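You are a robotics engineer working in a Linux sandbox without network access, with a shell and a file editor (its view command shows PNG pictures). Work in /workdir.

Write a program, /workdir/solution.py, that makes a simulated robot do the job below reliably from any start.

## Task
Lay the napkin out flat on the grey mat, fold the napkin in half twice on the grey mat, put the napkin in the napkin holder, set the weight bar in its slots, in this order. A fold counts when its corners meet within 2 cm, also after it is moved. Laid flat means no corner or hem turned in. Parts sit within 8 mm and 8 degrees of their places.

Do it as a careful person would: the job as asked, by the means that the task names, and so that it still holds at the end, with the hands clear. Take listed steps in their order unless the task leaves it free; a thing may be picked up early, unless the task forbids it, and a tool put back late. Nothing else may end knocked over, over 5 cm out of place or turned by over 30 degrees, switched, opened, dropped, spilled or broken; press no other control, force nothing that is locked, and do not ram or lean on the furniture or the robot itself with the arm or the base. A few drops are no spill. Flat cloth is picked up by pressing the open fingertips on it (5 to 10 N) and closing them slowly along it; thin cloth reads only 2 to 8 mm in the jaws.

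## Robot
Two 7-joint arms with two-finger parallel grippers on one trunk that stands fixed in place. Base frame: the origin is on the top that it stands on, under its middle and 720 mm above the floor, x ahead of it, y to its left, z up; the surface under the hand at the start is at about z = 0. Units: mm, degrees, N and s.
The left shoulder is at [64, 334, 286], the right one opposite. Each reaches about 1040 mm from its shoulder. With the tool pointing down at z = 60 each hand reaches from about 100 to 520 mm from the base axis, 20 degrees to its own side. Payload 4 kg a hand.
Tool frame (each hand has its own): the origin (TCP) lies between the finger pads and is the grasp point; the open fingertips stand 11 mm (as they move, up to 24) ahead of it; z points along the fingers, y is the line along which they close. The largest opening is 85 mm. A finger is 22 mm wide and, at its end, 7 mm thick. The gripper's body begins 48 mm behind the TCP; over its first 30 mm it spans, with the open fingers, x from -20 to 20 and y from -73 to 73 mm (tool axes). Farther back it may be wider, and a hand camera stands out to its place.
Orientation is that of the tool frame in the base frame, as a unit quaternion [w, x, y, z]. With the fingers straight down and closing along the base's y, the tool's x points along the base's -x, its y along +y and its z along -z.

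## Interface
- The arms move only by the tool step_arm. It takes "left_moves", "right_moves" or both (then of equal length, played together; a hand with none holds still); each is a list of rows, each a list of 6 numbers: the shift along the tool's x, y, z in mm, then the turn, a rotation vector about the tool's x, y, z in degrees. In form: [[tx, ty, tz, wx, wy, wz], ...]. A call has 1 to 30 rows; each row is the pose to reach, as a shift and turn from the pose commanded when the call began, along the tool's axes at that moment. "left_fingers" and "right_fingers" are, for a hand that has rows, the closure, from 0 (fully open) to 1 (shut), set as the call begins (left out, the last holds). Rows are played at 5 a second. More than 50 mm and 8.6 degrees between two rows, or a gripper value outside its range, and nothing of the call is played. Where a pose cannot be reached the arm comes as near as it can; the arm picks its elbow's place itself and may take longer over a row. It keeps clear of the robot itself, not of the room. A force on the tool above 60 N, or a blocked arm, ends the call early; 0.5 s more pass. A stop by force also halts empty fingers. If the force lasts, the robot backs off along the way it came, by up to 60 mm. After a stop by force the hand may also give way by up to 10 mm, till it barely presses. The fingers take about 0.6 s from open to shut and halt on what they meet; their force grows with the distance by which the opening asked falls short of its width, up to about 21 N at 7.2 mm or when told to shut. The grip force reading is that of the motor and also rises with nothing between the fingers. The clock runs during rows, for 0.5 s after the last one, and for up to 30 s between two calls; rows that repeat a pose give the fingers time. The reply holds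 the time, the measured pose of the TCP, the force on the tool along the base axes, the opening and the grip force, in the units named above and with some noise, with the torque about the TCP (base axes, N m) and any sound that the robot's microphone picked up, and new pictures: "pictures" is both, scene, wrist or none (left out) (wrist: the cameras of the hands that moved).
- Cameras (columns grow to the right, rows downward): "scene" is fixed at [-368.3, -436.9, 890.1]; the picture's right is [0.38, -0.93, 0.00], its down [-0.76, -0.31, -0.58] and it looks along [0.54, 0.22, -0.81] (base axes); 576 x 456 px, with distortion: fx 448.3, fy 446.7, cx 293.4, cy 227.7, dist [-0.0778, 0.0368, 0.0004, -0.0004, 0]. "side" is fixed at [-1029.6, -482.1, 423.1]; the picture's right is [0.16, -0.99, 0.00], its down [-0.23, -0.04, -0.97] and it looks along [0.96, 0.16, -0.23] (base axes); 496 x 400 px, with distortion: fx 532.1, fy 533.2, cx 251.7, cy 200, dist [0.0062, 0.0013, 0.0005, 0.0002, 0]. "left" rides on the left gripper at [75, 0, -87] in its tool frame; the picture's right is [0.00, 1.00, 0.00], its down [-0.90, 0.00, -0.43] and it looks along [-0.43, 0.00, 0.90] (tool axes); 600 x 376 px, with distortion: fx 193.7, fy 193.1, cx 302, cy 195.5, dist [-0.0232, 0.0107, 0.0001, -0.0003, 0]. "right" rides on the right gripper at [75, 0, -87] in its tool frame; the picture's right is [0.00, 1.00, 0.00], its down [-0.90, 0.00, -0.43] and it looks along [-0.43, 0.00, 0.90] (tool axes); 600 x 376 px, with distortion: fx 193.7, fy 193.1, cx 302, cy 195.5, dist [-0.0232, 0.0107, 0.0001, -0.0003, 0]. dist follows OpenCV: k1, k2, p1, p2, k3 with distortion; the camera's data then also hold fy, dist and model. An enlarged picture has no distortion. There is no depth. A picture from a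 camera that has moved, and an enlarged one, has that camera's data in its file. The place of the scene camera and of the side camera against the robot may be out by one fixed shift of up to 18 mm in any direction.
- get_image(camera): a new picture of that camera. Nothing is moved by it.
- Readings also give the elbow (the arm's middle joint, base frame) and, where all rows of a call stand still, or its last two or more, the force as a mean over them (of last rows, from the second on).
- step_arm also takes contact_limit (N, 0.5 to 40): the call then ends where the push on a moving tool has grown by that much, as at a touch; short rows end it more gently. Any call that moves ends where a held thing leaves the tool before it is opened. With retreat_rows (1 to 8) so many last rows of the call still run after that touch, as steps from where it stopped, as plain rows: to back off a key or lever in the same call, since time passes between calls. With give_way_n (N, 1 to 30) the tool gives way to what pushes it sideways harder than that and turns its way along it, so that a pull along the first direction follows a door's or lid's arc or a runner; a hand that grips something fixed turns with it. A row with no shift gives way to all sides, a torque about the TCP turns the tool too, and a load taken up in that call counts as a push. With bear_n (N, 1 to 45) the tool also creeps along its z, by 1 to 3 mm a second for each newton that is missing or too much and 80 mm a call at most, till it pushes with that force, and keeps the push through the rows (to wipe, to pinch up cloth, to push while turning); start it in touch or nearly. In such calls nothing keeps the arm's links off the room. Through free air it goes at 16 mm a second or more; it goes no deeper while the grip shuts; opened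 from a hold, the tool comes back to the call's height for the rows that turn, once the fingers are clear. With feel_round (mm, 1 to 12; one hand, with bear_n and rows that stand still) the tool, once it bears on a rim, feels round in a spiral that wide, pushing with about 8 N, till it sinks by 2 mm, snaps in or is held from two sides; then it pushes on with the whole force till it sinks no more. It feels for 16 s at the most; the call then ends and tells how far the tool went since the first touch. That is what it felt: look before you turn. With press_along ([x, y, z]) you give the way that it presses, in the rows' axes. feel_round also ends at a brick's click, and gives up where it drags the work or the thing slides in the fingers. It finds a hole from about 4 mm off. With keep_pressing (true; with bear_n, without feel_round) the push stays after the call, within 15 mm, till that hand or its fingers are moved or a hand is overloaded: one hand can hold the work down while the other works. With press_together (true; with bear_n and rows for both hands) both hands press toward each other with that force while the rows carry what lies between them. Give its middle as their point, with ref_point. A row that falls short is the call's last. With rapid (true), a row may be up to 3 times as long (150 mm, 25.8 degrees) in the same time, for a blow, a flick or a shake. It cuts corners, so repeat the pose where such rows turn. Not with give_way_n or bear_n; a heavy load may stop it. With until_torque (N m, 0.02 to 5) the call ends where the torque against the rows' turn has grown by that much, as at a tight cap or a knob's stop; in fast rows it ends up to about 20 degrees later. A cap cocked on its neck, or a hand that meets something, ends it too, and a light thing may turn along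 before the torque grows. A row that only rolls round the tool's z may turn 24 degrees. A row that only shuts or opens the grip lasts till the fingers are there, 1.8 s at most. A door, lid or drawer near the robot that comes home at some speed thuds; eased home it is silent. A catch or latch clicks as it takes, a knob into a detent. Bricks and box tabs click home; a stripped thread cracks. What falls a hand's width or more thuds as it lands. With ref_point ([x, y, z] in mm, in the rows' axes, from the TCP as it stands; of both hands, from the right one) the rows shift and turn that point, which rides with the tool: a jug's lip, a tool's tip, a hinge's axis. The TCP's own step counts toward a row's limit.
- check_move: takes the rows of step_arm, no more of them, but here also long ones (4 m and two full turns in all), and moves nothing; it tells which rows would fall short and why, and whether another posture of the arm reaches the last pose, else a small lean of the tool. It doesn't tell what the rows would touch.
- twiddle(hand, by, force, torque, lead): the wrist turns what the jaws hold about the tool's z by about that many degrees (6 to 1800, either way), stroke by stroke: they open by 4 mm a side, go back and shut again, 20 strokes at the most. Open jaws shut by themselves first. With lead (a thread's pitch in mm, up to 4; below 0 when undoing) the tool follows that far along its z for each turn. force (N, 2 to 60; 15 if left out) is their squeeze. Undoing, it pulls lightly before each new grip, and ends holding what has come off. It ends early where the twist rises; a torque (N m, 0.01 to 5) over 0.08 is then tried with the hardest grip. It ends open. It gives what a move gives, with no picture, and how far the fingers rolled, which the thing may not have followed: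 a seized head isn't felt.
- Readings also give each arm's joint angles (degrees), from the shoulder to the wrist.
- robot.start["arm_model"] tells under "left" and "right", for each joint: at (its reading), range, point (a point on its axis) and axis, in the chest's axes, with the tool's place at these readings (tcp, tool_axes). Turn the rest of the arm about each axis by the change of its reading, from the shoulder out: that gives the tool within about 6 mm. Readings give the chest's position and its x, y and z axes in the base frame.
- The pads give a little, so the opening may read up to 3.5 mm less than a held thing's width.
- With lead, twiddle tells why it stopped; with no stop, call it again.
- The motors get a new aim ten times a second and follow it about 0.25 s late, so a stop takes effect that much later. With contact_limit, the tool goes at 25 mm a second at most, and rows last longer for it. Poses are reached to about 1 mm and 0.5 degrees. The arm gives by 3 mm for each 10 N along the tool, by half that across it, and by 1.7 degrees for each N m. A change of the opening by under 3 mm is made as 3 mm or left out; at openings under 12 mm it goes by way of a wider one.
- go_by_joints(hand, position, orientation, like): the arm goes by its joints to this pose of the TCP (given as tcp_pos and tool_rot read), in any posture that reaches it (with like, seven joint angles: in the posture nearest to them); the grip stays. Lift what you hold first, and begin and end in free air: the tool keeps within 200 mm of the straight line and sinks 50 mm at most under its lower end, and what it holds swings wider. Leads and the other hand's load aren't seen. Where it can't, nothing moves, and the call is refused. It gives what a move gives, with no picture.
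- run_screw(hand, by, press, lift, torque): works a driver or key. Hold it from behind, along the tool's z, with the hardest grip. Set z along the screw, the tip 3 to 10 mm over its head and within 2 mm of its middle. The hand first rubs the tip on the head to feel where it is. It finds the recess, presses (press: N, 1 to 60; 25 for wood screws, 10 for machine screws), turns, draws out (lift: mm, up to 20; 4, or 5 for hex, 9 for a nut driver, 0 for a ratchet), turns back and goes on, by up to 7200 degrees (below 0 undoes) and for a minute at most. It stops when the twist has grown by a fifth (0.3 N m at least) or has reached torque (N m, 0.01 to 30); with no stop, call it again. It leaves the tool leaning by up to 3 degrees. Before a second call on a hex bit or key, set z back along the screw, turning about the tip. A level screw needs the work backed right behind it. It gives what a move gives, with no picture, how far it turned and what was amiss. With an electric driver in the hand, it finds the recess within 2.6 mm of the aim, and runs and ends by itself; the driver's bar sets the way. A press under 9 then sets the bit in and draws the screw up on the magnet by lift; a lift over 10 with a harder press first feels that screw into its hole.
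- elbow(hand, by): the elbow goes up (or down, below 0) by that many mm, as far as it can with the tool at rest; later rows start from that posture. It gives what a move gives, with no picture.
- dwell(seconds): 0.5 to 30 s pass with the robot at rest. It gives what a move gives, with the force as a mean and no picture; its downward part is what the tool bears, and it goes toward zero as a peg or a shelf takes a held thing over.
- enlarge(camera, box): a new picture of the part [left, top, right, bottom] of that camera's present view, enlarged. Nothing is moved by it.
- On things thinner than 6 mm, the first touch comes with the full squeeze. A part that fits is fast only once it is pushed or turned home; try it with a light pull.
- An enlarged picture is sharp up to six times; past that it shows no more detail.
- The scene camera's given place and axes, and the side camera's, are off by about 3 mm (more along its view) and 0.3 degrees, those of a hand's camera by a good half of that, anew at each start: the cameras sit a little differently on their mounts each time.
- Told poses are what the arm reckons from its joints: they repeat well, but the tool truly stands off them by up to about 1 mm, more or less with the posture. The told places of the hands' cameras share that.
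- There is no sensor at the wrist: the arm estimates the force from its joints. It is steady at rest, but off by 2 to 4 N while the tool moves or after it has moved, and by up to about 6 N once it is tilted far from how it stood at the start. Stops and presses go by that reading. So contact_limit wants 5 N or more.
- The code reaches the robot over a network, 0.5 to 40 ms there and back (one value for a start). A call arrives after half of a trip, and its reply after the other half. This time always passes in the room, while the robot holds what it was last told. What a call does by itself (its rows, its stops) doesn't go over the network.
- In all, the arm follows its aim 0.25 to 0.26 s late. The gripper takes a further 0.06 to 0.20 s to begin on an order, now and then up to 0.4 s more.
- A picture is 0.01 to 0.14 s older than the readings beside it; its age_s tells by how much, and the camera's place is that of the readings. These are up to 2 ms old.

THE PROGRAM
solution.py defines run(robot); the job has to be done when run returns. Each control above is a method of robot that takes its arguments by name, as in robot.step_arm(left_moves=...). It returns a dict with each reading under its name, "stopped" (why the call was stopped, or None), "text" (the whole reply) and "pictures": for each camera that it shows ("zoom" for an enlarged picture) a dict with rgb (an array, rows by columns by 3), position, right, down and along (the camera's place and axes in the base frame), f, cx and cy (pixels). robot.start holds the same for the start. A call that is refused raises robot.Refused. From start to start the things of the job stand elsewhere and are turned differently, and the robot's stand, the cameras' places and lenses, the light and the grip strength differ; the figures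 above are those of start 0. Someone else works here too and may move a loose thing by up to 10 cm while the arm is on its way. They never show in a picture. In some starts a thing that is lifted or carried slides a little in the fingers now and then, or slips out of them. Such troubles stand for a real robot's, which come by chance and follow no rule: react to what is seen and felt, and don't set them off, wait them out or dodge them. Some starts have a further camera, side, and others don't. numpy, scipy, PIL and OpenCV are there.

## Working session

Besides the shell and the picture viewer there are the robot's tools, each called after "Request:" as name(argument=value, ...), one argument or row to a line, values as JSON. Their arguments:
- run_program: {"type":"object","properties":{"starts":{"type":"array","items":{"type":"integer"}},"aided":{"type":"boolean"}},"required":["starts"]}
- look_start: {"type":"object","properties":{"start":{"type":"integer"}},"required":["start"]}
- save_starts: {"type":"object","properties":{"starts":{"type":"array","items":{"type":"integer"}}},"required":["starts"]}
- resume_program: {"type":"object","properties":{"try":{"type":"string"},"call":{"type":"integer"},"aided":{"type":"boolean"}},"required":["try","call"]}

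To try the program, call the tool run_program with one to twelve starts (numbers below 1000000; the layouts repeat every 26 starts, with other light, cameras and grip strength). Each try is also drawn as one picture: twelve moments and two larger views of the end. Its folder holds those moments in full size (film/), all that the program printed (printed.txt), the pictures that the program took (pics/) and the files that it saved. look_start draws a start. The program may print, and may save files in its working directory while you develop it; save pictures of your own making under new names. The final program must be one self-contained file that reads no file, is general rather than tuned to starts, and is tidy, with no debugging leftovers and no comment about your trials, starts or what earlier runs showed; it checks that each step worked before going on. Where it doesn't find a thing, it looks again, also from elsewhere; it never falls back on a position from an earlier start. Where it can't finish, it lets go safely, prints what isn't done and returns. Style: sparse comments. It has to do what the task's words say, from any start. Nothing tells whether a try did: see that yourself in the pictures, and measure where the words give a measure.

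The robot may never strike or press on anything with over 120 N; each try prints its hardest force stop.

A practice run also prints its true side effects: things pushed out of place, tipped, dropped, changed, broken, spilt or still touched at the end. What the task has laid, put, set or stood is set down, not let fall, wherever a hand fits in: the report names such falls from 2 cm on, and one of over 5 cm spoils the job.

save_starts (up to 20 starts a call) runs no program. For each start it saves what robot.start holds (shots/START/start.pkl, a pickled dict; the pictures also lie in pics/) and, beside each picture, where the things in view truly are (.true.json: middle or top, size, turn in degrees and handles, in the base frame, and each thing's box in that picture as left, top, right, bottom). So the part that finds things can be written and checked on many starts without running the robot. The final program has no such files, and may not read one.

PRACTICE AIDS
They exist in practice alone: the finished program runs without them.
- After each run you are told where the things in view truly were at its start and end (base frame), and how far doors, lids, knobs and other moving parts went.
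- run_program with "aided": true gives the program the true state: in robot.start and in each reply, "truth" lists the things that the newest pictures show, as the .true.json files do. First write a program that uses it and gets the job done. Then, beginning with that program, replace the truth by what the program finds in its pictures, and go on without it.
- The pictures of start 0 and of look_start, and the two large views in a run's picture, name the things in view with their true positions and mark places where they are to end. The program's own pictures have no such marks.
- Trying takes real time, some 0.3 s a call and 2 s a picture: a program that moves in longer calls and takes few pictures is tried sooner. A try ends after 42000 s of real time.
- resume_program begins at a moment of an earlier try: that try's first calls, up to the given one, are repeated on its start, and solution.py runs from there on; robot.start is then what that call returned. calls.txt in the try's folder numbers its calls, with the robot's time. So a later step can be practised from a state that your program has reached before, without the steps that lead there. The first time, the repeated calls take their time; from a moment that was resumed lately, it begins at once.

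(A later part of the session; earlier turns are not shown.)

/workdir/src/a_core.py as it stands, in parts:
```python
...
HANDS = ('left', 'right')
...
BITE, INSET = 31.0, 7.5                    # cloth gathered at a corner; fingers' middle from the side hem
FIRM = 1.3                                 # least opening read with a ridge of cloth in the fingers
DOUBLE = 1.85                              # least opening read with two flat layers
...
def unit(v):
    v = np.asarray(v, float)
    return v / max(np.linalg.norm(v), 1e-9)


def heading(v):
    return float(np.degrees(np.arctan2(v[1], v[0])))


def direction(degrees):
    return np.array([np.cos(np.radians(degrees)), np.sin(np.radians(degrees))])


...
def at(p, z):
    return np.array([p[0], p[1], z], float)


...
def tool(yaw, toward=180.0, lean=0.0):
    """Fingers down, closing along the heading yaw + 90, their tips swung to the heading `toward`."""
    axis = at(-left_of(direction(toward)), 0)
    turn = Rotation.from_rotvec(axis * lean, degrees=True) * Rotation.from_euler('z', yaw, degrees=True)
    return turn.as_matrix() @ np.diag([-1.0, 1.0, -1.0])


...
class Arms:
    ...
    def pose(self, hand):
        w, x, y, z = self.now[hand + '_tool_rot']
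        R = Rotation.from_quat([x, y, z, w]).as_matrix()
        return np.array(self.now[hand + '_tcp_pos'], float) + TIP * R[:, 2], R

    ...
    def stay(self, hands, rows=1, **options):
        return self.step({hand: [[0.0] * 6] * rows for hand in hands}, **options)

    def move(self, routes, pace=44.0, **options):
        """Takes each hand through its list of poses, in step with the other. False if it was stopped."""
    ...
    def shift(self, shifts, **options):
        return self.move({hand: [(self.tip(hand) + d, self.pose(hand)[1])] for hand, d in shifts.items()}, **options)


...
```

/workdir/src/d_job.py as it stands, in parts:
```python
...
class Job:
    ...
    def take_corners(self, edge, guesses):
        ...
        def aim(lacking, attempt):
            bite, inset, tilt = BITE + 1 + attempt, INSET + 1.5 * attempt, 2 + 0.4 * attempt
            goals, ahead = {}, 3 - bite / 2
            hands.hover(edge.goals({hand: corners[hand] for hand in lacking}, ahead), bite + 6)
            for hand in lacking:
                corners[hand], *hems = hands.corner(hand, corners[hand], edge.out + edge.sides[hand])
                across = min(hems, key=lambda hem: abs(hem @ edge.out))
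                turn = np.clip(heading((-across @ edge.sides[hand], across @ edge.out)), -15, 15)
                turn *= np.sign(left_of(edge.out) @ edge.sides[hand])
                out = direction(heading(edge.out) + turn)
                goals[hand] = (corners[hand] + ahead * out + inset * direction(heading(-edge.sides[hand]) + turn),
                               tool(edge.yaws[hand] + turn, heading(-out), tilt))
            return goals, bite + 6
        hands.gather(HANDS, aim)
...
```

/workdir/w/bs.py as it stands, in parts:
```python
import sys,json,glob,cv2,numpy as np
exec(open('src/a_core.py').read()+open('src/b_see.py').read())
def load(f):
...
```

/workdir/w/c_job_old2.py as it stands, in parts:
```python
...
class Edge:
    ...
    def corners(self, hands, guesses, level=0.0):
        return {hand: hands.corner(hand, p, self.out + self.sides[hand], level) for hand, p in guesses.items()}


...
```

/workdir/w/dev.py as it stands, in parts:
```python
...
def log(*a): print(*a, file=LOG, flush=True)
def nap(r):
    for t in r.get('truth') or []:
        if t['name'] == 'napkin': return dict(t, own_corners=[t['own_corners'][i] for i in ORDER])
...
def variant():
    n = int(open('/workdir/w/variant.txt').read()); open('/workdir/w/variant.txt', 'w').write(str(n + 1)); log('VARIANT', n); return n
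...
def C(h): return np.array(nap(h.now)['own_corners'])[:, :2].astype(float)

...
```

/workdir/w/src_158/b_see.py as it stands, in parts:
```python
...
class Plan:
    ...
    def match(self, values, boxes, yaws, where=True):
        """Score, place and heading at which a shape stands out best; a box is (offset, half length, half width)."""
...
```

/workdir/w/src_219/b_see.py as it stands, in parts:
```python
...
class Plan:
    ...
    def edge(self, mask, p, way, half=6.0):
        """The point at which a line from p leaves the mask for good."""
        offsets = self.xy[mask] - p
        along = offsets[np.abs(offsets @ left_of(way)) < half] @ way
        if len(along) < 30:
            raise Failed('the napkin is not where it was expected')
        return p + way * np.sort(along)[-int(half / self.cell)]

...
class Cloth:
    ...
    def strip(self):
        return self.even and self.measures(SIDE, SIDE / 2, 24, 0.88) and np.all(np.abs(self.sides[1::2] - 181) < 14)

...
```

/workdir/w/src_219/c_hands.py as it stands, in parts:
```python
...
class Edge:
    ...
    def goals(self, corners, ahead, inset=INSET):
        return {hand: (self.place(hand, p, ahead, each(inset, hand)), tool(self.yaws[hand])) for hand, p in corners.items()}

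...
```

```bash
cd /workdir && cat > w/f2.py <<'E'
import sys,re,glob,json,numpy as np
f=lambda v:' '.join(','.join('%3d'%x for x in np.round(p)) for p in v)
def P(l):
    m=re.search(r' r(\[.*?\]) F(\[.*?\]) w(\S+)',l); c=re.search(r'\| (\[\[.*?\]\])',l)
    return np.array(json.loads(m[1])),np.array(json.loads(re.search(r' l(\[.*?\])',l)[1])),np.array(json.loads(c[1])),float(m[3])
rows=[]
for run in sys.argv[1:]:
  for d in sorted(glob.glob('runs/%s_start*'%run),key=lambda s:int(s.split('start')[1])):
    try: L=open(d+'/log.txt').read().split('\n')
    except Exception: continue
    L=[l for l in L if re.match(r'\w+:\d+ ',l) and not l.startswith('note')]
    k=[i for i,l in enumerate(L) if l.startswith('second_fold:1 ') and ' w2' in l and float(re.search(r' w(\S+)',l)[1])>20]
    if not k: continue
    i=k[-1]
    held,up,over,land,opened,swept=[P(L[j]) for j in (i-4,i-3,i-2,i-1,i,i+1)]
    c0=over[2][0]; y=lambda s:(s[2][:,1]-c0[1])
    rows.append(((swept[2][2]-swept[2][0])[1],'%-7s'%d[5:].replace('_start','.')+' w%.1f held%s len%d | c3 %d | tip %d %d y%s z%d | open y%s z%d| end y%s'%(up[3],f([up[2][1:3,2]-up[0][2]]),held[2][0,1]-held[0][1],y(over)[3],land[0][1]-c0[1],land[1][1]-c0[1],f([y(land)]),land[2][1,2],f([y(opened)[:3]]),opened[2][1,2],f([y(swept)]))))
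for r in sorted(rows): print(r[1])
E
python3 w/f2.py 216 224 240
```

```text
216.182 w2.0 held 22, 21 len346 | c3 2 | tip -38 -48 y -1,-26,-27,  1 z32 | open y -1,-17,-19 z34| end y -1, -6, -7,  1
224.225 w2.1 held 27, 27 len340 | c3 0 | tip -39 -39 y  7,-27,-26,  9 z33 | open y  7,-28,-27 z48| end y  7,  3,  1,  8
216.177 w1.9 held 19, 20 len350 | c3 1 | tip -38 -42 y -3,-28,-27, -2 z28 | open y -3,-19,-19 z30| end y -3,-10, -8, -2
224.210 w2.0 held 26, 28 len343 | c3 5 | tip -34 -39 y  5,-21,-20, 10 z33 | open y  5,-11,-11 z39| end y  5,  2,  2, 10
224.220 w2.2 held 26, 27 len343 | c3 3 | tip -38 -43 y -3,-25,-24,  1 z32 | open y -3,-18,-18 z34| end y -3, -7, -5,  1
240.241 w1.9 held 26, 26 len342 | c3 0 | tip -37 -43 y -5,-25,-24, -5 z32 | open y -5,-21,-21 z34| end y -5, -9, -6, -4
240.247 w2.0 held 32, 30 len339 | c3 1 | tip -41 -42 y -3,-25,-26, -2 z40 | open y -3,-23,-25 z40| end y -3, -7, -4, -2
216.191 w2.1 held 25, 24 len346 | c3 2 | tip -37 -43 y -7,-23,-24, -4 z34 | open y -5,-16,-17 z34| end y -5, -7, -5, -3
224.226 w2.2 held 26, 25 len343 | c3 4 | tip -33 -40 y -2,-20,-21,  2 z33 | open y -2,-16,-15 z31| end y -2, -6, -2,  2
224.227 w2.0 held 24, 25 len346 | c3 2 | tip -39 -43 y -6,-27,-26, -5 z32 | open y -4,-21,-20 z35| end y -4,-10, -4, -2
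216.184 w2.1 held 27, 30 len344 | c3 0 | tip -42 -46 y -6,-28,-26, -6 z35 | open y -5,-22,-19 z35| end y -5,-12, -4, -4
240.243 w2.0 held 23, 24 len345 | c3 4 | tip -38 -44 y -3,-26,-25,  1 z32 | open y -3,-19,-19 z37| end y -3, -8, -2,  1
216.186 w2.0 held 25, 26 len344 | c3 1 | tip -40 -43 y-11,-28,-27,-10 z32 | open y -7,-22,-19 z31| end y -7,-11, -4, -4
240.242 w2.1 held 25, 26 len343 | c3 2 | tip -39 -44 y-10,-27,-26, -7 z33 | open y -9,-22,-22 z34| end y -9,-10, -6, -6
240.246 w2.0 held 26, 27 len344 | c3 2 | tip -38 -44 y -8,-26,-25, -5 z34 | open y -5,-21,-19 z34| end y -5, -7, -2, -2
216.190 w2.0 held 26, 27 len343 | c3 3 | tip -39 -45 y -9,-25,-24, -6 z34 | open y -8,-20,-18 z32| end y -8,-11, -4, -4
224.222 w2.1 held 24, 31 len344 | c3 -3 | tip -39 -41 y  6,-27,-23,  3 z32 | open y  6,-21,-17 z37| end y  6, -5, 10,  3
216.185 w1.9 held 28, 30 len341 | c3 -2 | tip -43 -47 y  0,-29,-29, -1 z39 | open y  0,-21,-19 z43| end y  0, -3,  5, -1
224.224 w1.9 held 26, 27 len344 | c3 2 | tip -36 -44 y  0,-23,-22,  1 z39 | open y  0,-15,-13 z41| end y  0,  1,  5,  1
240.244 w2.0 held 29, 29 len342 | c3 2 | tip -35 -42 y -1,-20,-20,  1 z39 | open y  0,-13,-14 z41| end y  0,  1,  5,  1
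216.183 w2.1 held 25, 25 len346 | c3 2 | tip -34 -40 y  1,-22,-22,  3 z34 | open y  0,-13,-12 z39| end y  0,  1,  6,  2
216.187 w2.2 held 29, 31 len340 | c3 1 | tip -41 -46 y  0,-26,-25,  2 z40 | open y  0,-18,-16 z42| end y  0, -1,  6,  1
240.245 w2.0 held 25, 26 len341 | c3 4 | tip -33 -35 y  0,-21,-20,  4 z33 | open y  0, -9,-11 z37| end y  0,  3,  6,  4
224.217 w1.9 held 25, 26 len344 | c3 3 | tip -38 -39 y  9,-25,-24, 13 z33 | open y  9,-17,-16 z40| end y  9,  7, 16, 13
216.189 w1.9 held 26, 28 len345 | c3 -1 | tip -42 -45 y  3,-28,-27,  4 z33 | open y  3,-19,-18 z40| end y  3, -2, 11,  3
240.251 w2.0 held 25, 26 len343 | c3 1 | tip -36 -40 y  0,-24,-23,  2 z38 | open y  0,-14,-13 z42| end y  0,  3,  8,  1
224.218 w1.9 held 27, 29 len343 | c3 3 | tip -37 -41 y  8,-23,-22, 12 z35 | open y  8,-11, -9 z39| end y  8,  6, 17, 12
224.223 w1.9 held 30, 34 len342 | c3 0 | tip -37 -42 y -3,-22,-20, -2 z38 | open y -3,-18,-16 z42| end y -3, -1,  6, -2
240.249 w2.1 held 27, 28 len341 | c3 1 | tip -34 -41 y  0,-20,-20,  2 z39 | open y  0,-14,-13 z42| end y  0,  4,  9,  1
224.219 w2.1 held 23, 25 len344 | c3 1 | tip -38 -41 y  0,-26,-25,  2 z36 | open y  0,-15,-16 z39| end y  0,  2, 10,  2
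216.188 w1.9 held 27, 30 len342 | c3 1 | tip -38 -40 y  4,-25,-23,  6 z35 | open y  4,-12,-11 z41| end y  4,  6, 15,  5
216.192 w2.0 held 31, 30 len340 | c3 5 | tip -36 -40 y  4,-19,-20,  9 z39 | open y  4,-10, -9 z41| end y  4,  7, 15,  9
240.248 w2.0 held 28, 29 len344 | c3 2 | tip -38 -46 y  0,-24,-23,  2 z40 | open y  0,-15,-13 z44| end y  0,  4, 11,  3
224.221 w1.9 held 29, 31 len339 | c3 1 | tip -38 -41 y  3,-23,-22,  5 z37 | open y  3,-24,-15 z44| end y  3, 15, 19,  5
240.240 w2.1 held 24, 25 len343 | c3 3 | tip -31 -35 y  7,-19,-18, 10 z32 | open y  6,-21,-20 z46| end y  6, 20, 25,  9
240.250 w2.0 held 23, 29 len346 | c3 -7 | tip -39 -42 y  2,-27,-24,-10 z32 | open y  2,-34,-33 z47| end y  2, 13, 21, -9
```

```bash
cd /workdir && python3 - <<'E'
import glob,re,json,numpy as np
rows=[]
for f in sorted(glob.glob('runs/*/log.txt')):
    n=int(f.split('/')[1].split('_')[0])
    if n not in (181,185,186,187,191,197,209,216,220,224,240): continue
    L=open(f).read().split('\n')
    for i,l in enumerate(L):
        if 'TRUE folds 1' in l:
            s=[x for x in L[i-3:i] if 'SEEN' in x][-1]
            g=lambda k:json.loads(re.search(k+r' (\[.*?\])( |$)',s)[1])
            c=np.array(json.loads(l.split()[-1]))
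            rows.append((g('sides')[3],g('len')[3],g('sides')[1],g('len')[1],(c[3]-c[0])[:2].tolist(),(c[2]-c[1])[:2].tolist(),f.split('/')[1])); break
rows.sort()
for r in rows[:22]: print(*r)
print(len(rows)); rows.sort(key=lambda r:r[4][0])
for r in rows[:8]: print(*r)
E
```

```text
168.0 174.0 180.0 183.0 [-17, -6] [6, -1] 240_start250
171.0 174.0 186.0 185.0 [7, -6] [3, -2] 197_start157
172.0 176.0 182.0 185.0 [-7, -1] [14, 1] 186_start133
172.0 180.0 184.0 186.0 [0, -12] [10, 4] 197_start168
173.0 169.0 184.0 186.0 [-7, 2] [16, 4] 186_start131
174.0 177.0 184.0 185.0 [0, -9] [7, 7] 197_start117
175.0 179.0 180.0 179.0 [-4, 5] [10, 6] 216_start183
178.0 179.0 181.0 182.0 [3, 4] [10, 7] 240_start249
179.0 183.0 173.0 171.0 [17, 1] [0, 0] 186_start129
180.0 181.0 184.0 184.0 [12, 2] [9, 3] 209_start179
180.0 183.0 183.0 184.0 [4, 6] [9, 7] 185_start122
181.0 182.0 180.0 183.0 [-6, -4] [11, 8] 191_start155
181.0 182.0 183.0 179.0 [6, 3] [11, 6] 224_start221
182.0 179.0 183.0 181.0 [1, 2] [7, 6] 216_start186
182.0 183.0 181.0 181.0 [1, 3] [8, 7] 209_start175
182.0 183.0 182.0 183.0 [7, -1] [5, 4] 187_start136
182.0 184.0 182.0 184.0 [10, 1] [7, 3] 181_start96
182.0 185.0 182.0 183.0 [8, 2] [8, 5] 187_start139
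183.0 179.0 181.0 181.0 [3, 4] [10, 9] 216_start182
183.0 179.0 183.0 181.0 [-1, 8] [8, 10] 209_start176
183.0 180.0 184.0 188.0 [11, 7] [16, 4] 186_start126
183.0 182.0 181.0 178.0 [6, 5] [8, 6] 240_start251
117
185.0 185.0 187.0 185.0 [-22, -5] [11, 2] 181_start94
168.0 174.0 180.0 183.0 [-17, -6] [6, -1] 240_start250
187.0 185.0 188.0 187.0 [-8, 11] [15, 17] 209_start172
188.0 186.0 186.0 185.0 [-8, 8] [10, 10] 209_start178
172.0 176.0 182.0 185.0 [-7, -1] [14, 1] 186_start133
173.0 169.0 184.0 186.0 [-7, 2] [16, 4] 186_start131
181.0 182.0 180.0 183.0 [-6, -4] [11, 8] 191_start155
183.0 183.0 184.0 185.0 [-5, -9] [6, 5] 181_start90
```

```bash
cd /workdir && python3 - <<'E'
p='src/b_see.py'; s=open(p).read()
s=s.replace("np.abs(self.sides[1::2] - 181) < 14","np.abs(self.sides[1::2] - 183) < 13"); open(p,'w').write(s)
p='src/d_job.py'; s=open(p).read()
old="""                goals[hand] = (corners[hand] + ahead * out + inset * direction(heading(-edge.sides[hand]) + turn),
                               tool(edge.yaws[hand] + turn, heading(-out), tilt))
"""
new="""                place = corners[hand] + ahead * out + inset * direction(heading(-edge.sides[hand]) + turn)
                goals[hand] = place + TRIM[hand], tool(edge.yaws[hand] + turn, heading(-out), tilt)
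"""
assert old in s; open(p,'w').write(s.replace(old,new))
p='src/a_core.py'; s=open(p).read()
s=s.replace("""FIRM = 1.3 ""","""TRIM = {'left': (-1.5, 0), 'right': (0, 0)}  # from a corner as a hand's camera shows it to where it is
FIRM = 1.3 """); open(p,'w').write(s)
E
for s in 240 250; do t=$(grep -E '^second_fold:1[01] ' runs/240_start$s/log.txt | tail -1 | awk '{print substr($2,2)}'); grep " $t s" runs/240_start$s/calls.txt; done
cat > w/e31.py <<'E'

VARS = [(24, 7, 17, 4), (24, 7, 23, 4), (24, 7, 17, -6), (34, 7, 20, 0), (16, 7, 20, 0), (24, 14, 23, 0)]
def run(robot):
    job = Job(robot); hands = job.hands; hands.stay(HANDS, pictures='wrist')
    opening, up, z, ahead = VARS[variant() % len(VARS)]
    c = C(hands); R = hands.pose('right')[1]; onward = -unit(R[:2, 2]); yaw = heading(onward); tipr = hands.tip('right')[:2]
    hands.shift({'left': (0, 0, 0), 'right': (0, 0, up)}, opening=opening)
    mid = np.array(nap(hands.now)['own_corners']) if nap(hands.now) else None
    tip, R = hands.pose('left')
    sweep = {'left': [(at(tip[:2] + a * onward, h), R) for a, h in ((45, 24), (50, 80))],
             'right': [(at(tipr + (41 + a) * onward, h), tool(yaw + 90, yaw + 180, lean)) for a, h, lean in ((ahead, z, 20), (ahead + 5, 80, 0))]}
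    hands.move(sweep, pace=15); hands.move({'right': [((470, -200, 170), tool(135))]}, pictures='wrist')
    e = np.array(nap(hands.now)['own_corners'])
    print('V', opening, up, z, ahead, 'spread %.1f' % max(np.linalg.norm(a - b) for a, b in combinations(e, 2)))
E
echo 0 > w/variant.txt; sh mk.sh w/e31.py
```

```text
120 235.7 s step_arm
152 264.8 s step_arm
1541 solution.py
```

Request:
resume_program(
  try="240_start240",
  call=120,
  aided=true,
)

```text
start 240: the program ran to its end; ended at 243 s after 4 calls; force stops 0; side effects: none; picture: runs/241_start240/film.png
truly, at the start (base frame, mm): napkin middle [223.0, -140.0, 10.0], its own corners [[77.0, 4.0, 1.0], [87.0, -268.0, 1.0], [228.0, -286.0, 1.0], [293.0, 24.0, 1.0]], 55% lying open; grey mat top [182.0, -180.0, 0.0], turned -90.0 degrees; napkin holder top [100.0, -580.0, 4.0], turned -90.0 degrees; weight bar middle [298.0, -495.0, 17.0], turned -94.0 degrees; napkin holder middle [100.0, -580.0, 21.0], turned -90.0 degrees
truly, at the end (base frame, mm): napkin middle [311.0, -12.0, 4.0], its own corners [[397.0, 67.0, 1.0], [405.0, 80.0, 2.0], [406.0, 85.0, 1.0], [400.0, 71.0, 2.0]], 28% lying open; grey mat top [182.0, -180.0, 0.0], turned -90.0 degrees; napkin holder top [100.0, -580.0, 4.0], turned -90.0 degrees; weight bar middle [601.0, -570.0, 17.0], turned 90.0 degrees; plate rack leaflet middle [404.0, 120.0, -172.0], turned -90.0 degrees
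V 24 7 17 4 spread 20.1
```

Request:
resume_program(
  try="240_start240",
  call=120,
  aided=true,
)

```text
start 240: the program ran to its end; ended at 243 s after 4 calls; force stops 0; side effects: none; picture: runs/242_start240/film.png
truly, at the start (base frame, mm): napkin middle [223.0, -140.0, 10.0], its own corners [[77.0, 4.0, 1.0], [87.0, -268.0, 1.0], [228.0, -286.0, 1.0], [293.0, 24.0, 1.0]], 55% lying open; grey mat top [182.0, -180.0, 0.0], turned -90.0 degrees; napkin holder top [100.0, -580.0, 4.0], turned -90.0 degrees; weight bar middle [298.0, -495.0, 17.0], turned -94.0 degrees; napkin holder middle [100.0, -580.0, 21.0], turned -90.0 degrees
truly, at the end (base frame, mm): napkin middle [311.0, -12.0, 4.0], its own corners [[397.0, 67.0, 1.0], [404.0, 81.0, 2.0], [406.0, 86.0, 1.0], [400.0, 71.0, 2.0]], 28% lying open; grey mat top [182.0, -180.0, 0.0], turned -90.0 degrees; napkin holder top [100.0, -580.0, 4.0], turned -90.0 degrees; weight bar middle [601.0, -570.0, 17.0], turned 90.0 degrees; plate rack leaflet middle [404.0, 120.0, -172.0], turned -90.0 degrees
V 24 7 23 4 spread 21.0
```

Request:
resume_program(
  try="240_start240",
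  call=120,
  aided=true,
)

```text
start 240: the program ran to its end; ended at 243 s after 4 calls; force stops 0; side effects: none; picture: runs/243_start240/film.png
truly, at the start (base frame, mm): napkin middle [223.0, -140.0, 10.0], its own corners [[77.0, 4.0, 1.0], [87.0, -268.0, 1.0], [228.0, -286.0, 1.0], [293.0, 24.0, 1.0]], 55% lying open; grey mat top [182.0, -180.0, 0.0], turned -90.0 degrees; napkin holder top [100.0, -580.0, 4.0], turned -90.0 degrees; weight bar middle [298.0, -495.0, 17.0], turned -94.0 degrees; napkin holder middle [100.0, -580.0, 21.0], turned -90.0 degrees
truly, at the end (base frame, mm): napkin middle [312.0, -12.0, 4.0], its own corners [[397.0, 67.0, 1.0], [405.0, 80.0, 2.0], [406.0, 85.0, 1.0], [400.0, 71.0, 2.0]], 28% lying open; grey mat top [182.0, -180.0, 0.0], turned -90.0 degrees; napkin holder top [100.0, -580.0, 4.0], turned -90.0 degrees; weight bar middle [601.0, -570.0, 17.0], turned 90.0 degrees; plate rack leaflet middle [404.0, 120.0, -172.0], turned -90.0 degrees
V 24 7 17 -6 spread 20.1
```

Request:
resume_program(
  try="240_start240",
  call=120,
  aided=true,
)

```text
start 240: the program ran to its end; ended at 243 s after 4 calls; force stops 0; side effects: none; picture: runs/244_start240/film.png
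truly, at the start (base frame, mm): napkin middle [223.0, -140.0, 10.0], its own corners [[77.0, 4.0, 1.0], [87.0, -268.0, 1.0], [228.0, -286.0, 1.0], [293.0, 24.0, 1.0]], 55% lying open; grey mat top [182.0, -180.0, 0.0], turned -90.0 degrees; napkin holder top [100.0, -580.0, 4.0], turned -90.0 degrees; weight bar middle [298.0, -495.0, 17.0], turned -94.0 degrees; napkin holder middle [100.0, -580.0, 21.0], turned -90.0 degrees
truly, at the end (base frame, mm): napkin middle [312.0, -12.0, 4.0], its own corners [[397.0, 67.0, 1.0], [404.0, 80.0, 2.0], [406.0, 87.0, 1.0], [400.0, 70.0, 2.0]], 28% lying open; grey mat top [182.0, -180.0, 0.0], turned -90.0 degrees; napkin holder top [100.0, -580.0, 4.0], turned -90.0 degrees; weight bar middle [601.0, -570.0, 17.0], turned 90.0 degrees; plate rack leaflet middle [404.0, 120.0, -172.0], turned -90.0 degrees
V 34 7 20 0 spread 21.9
```

Request:
resume_program(
  try="240_start240",
  call=120,
  aided=true,
)

```text
start 240: the program ran to its end; ended at 243 s after 4 calls; force stops 0; side effects: none; picture: runs/245_start240/film.png
truly, at the start (base frame, mm): napkin middle [223.0, -140.0, 10.0], its own corners [[77.0, 4.0, 1.0], [87.0, -268.0, 1.0], [228.0, -286.0, 1.0], [293.0, 24.0, 1.0]], 55% lying open; grey mat top [182.0, -180.0, 0.0], turned -90.0 degrees; napkin holder top [100.0, -580.0, 4.0], turned -90.0 degrees; weight bar middle [298.0, -495.0, 17.0], turned -94.0 degrees; napkin holder middle [100.0, -580.0, 21.0], turned -90.0 degrees
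truly, at the end (base frame, mm): napkin middle [312.0, -12.0, 4.0], its own corners [[397.0, 67.0, 1.0], [405.0, 79.0, 3.0], [406.0, 87.0, 1.0], [400.0, 71.0, 2.0]], 28% lying open; grey mat top [182.0, -180.0, 0.0], turned -90.0 degrees; napkin holder top [100.0, -580.0, 4.0], turned -90.0 degrees; weight bar middle [601.0, -570.0, 17.0], turned 90.0 degrees; plate rack leaflet middle [404.0, 120.0, -172.0], turned -90.0 degrees
V 16 7 20 0 spread 21.9
```

```bash
cd /workdir && ls && cat mk.sh && wc -l src/* && sed -n 1,80p src/a_core.py
```

```text
__pycache__
bl.sh
brief.sh
callat.sh
lg.sh
mk.sh
pics
pl.sh
runs
s.sh
sh1.sh
sh2.sh
shots
show.sh
solution.py
src
st.sh
start0
sum.sh
w
cd /workdir
if [ -n "$1" ]; then cat src/*.py w/dev.py > solution.py; [ -f "$1" ] && cat "$1" >> solution.py; else
python3 - <<'PY'
import glob,re
s=''.join(open(f).read() for f in sorted(glob.glob('src/*.py')))
s=re.sub(r" *self\.note\(.*\)\n","",s).replace("    def note(self, tag):\n        pass\n\n","")
open('solution.py','w').write(s)
PY
fi
python3 -m py_compile solution.py && wc -l solution.py
  201 src/a_core.py
  325 src/b_see.py
  110 src/c_hands.py
  658 src/d_job.py
 1294 total
"""Lay a napkin flat, fold it twice, put it in its holder and set the weight bar on it."""
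from collections import Counter
from contextlib import suppress
from itertools import combinations, product

import cv2
import numpy as np
from scipy.spatial.transform import Rotation

HANDS = ('left', 'right')
TIP = 24.0                                 # shut fingertips ahead of the TCP
WRIST = 333.0                              # wrist behind the shut fingertips
CAMERA = np.array([75.0, 0.0, -87.0])      # hand camera in the tool frame
OPENING = 85.0
BASES = {'left': np.array([60.0, 330.0]), 'right': np.array([60.0, -330.0])}
FOOT = 46.0                                # radius of the arms' feet and of the trunk's foot
SHOULDER = 156.0                           # the left hand gets no nearer to the right arm's axis
HOVER = 75.0

SIDE = 375.0                               # of the napkin
ASKEW = -5.0                               # turned so, most of the open napkin fits on the mat beside the feet
MIDLINE = -111.0                           # of the first fold, where both hands reach their corners
BITE, INSET = 31.0, 7.5                    # cloth gathered at a corner; fingers' middle from the side hem
TRIM = {'left': (-1.5, 0), 'right': (0, 0)}  # from a corner as a hand's camera shows it to where it is
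FIRM = 1.3                                 # least opening read with a ridge of cloth in the fingers
DOUBLE = 1.85                              # least opening read with two flat layers
WEDGED = 5.5                               # least opening read with a ridge that stands crosswise
DEPTH = 31.0                               # of a grip on the faces of the cloth
GRIP = 16.0                                # from the corner, for the second fold
HELD = 33.0                                # cloth between the pads once they have shut
STAGGER = 9.0                              # of the first fold's layers; the second fold takes it up
AXLE = 130.0                               # behind the hand; the trailing napkin turns about it
RIM, POSTS = 20.0, 42.0                    # heights of the holder
PARK = np.array([600.0, -570.0])           # for the bar, clear of the folding and the carrying
ROOM = np.array([470.0, -570.0])           # where the bar can be turned


class Failed(Exception):
    """A step did not work."""


class Unclear(Failed):
    """A picture does not show what was looked for."""


def unit(v):
    v = np.asarray(v, float)
    return v / max(np.linalg.norm(v), 1e-9)


def heading(v):
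    return float(np.degrees(np.arctan2(v[1], v[0])))


def direction(degrees):
    return np.array([np.cos(np.radians(degrees)), np.sin(np.radians(degrees))])


def left_of(v):
    return np.array([-v[1], v[0]])


def wrap(degrees, low, period=180.0):
    return (degrees - low) % period + low


def at(p, z):
    return np.array([p[0], p[1], z], float)


def each(value, hand):
    return value[hand] if isinstance(value, dict) else value


def tool(yaw, toward=180.0, lean=0.0):
    """Fingers down, closing along the heading yaw + 90, their tips swung to the heading `toward`."""
    axis = at(-left_of(direction(toward)), 0)
    turn = Rotation.from_rotvec(axis * lean, degrees=True) * Rotation.from_euler('z', yaw, degrees=True)
    return turn.as_matrix() @ np.diag([-1.0, 1.0, -1.0])
```

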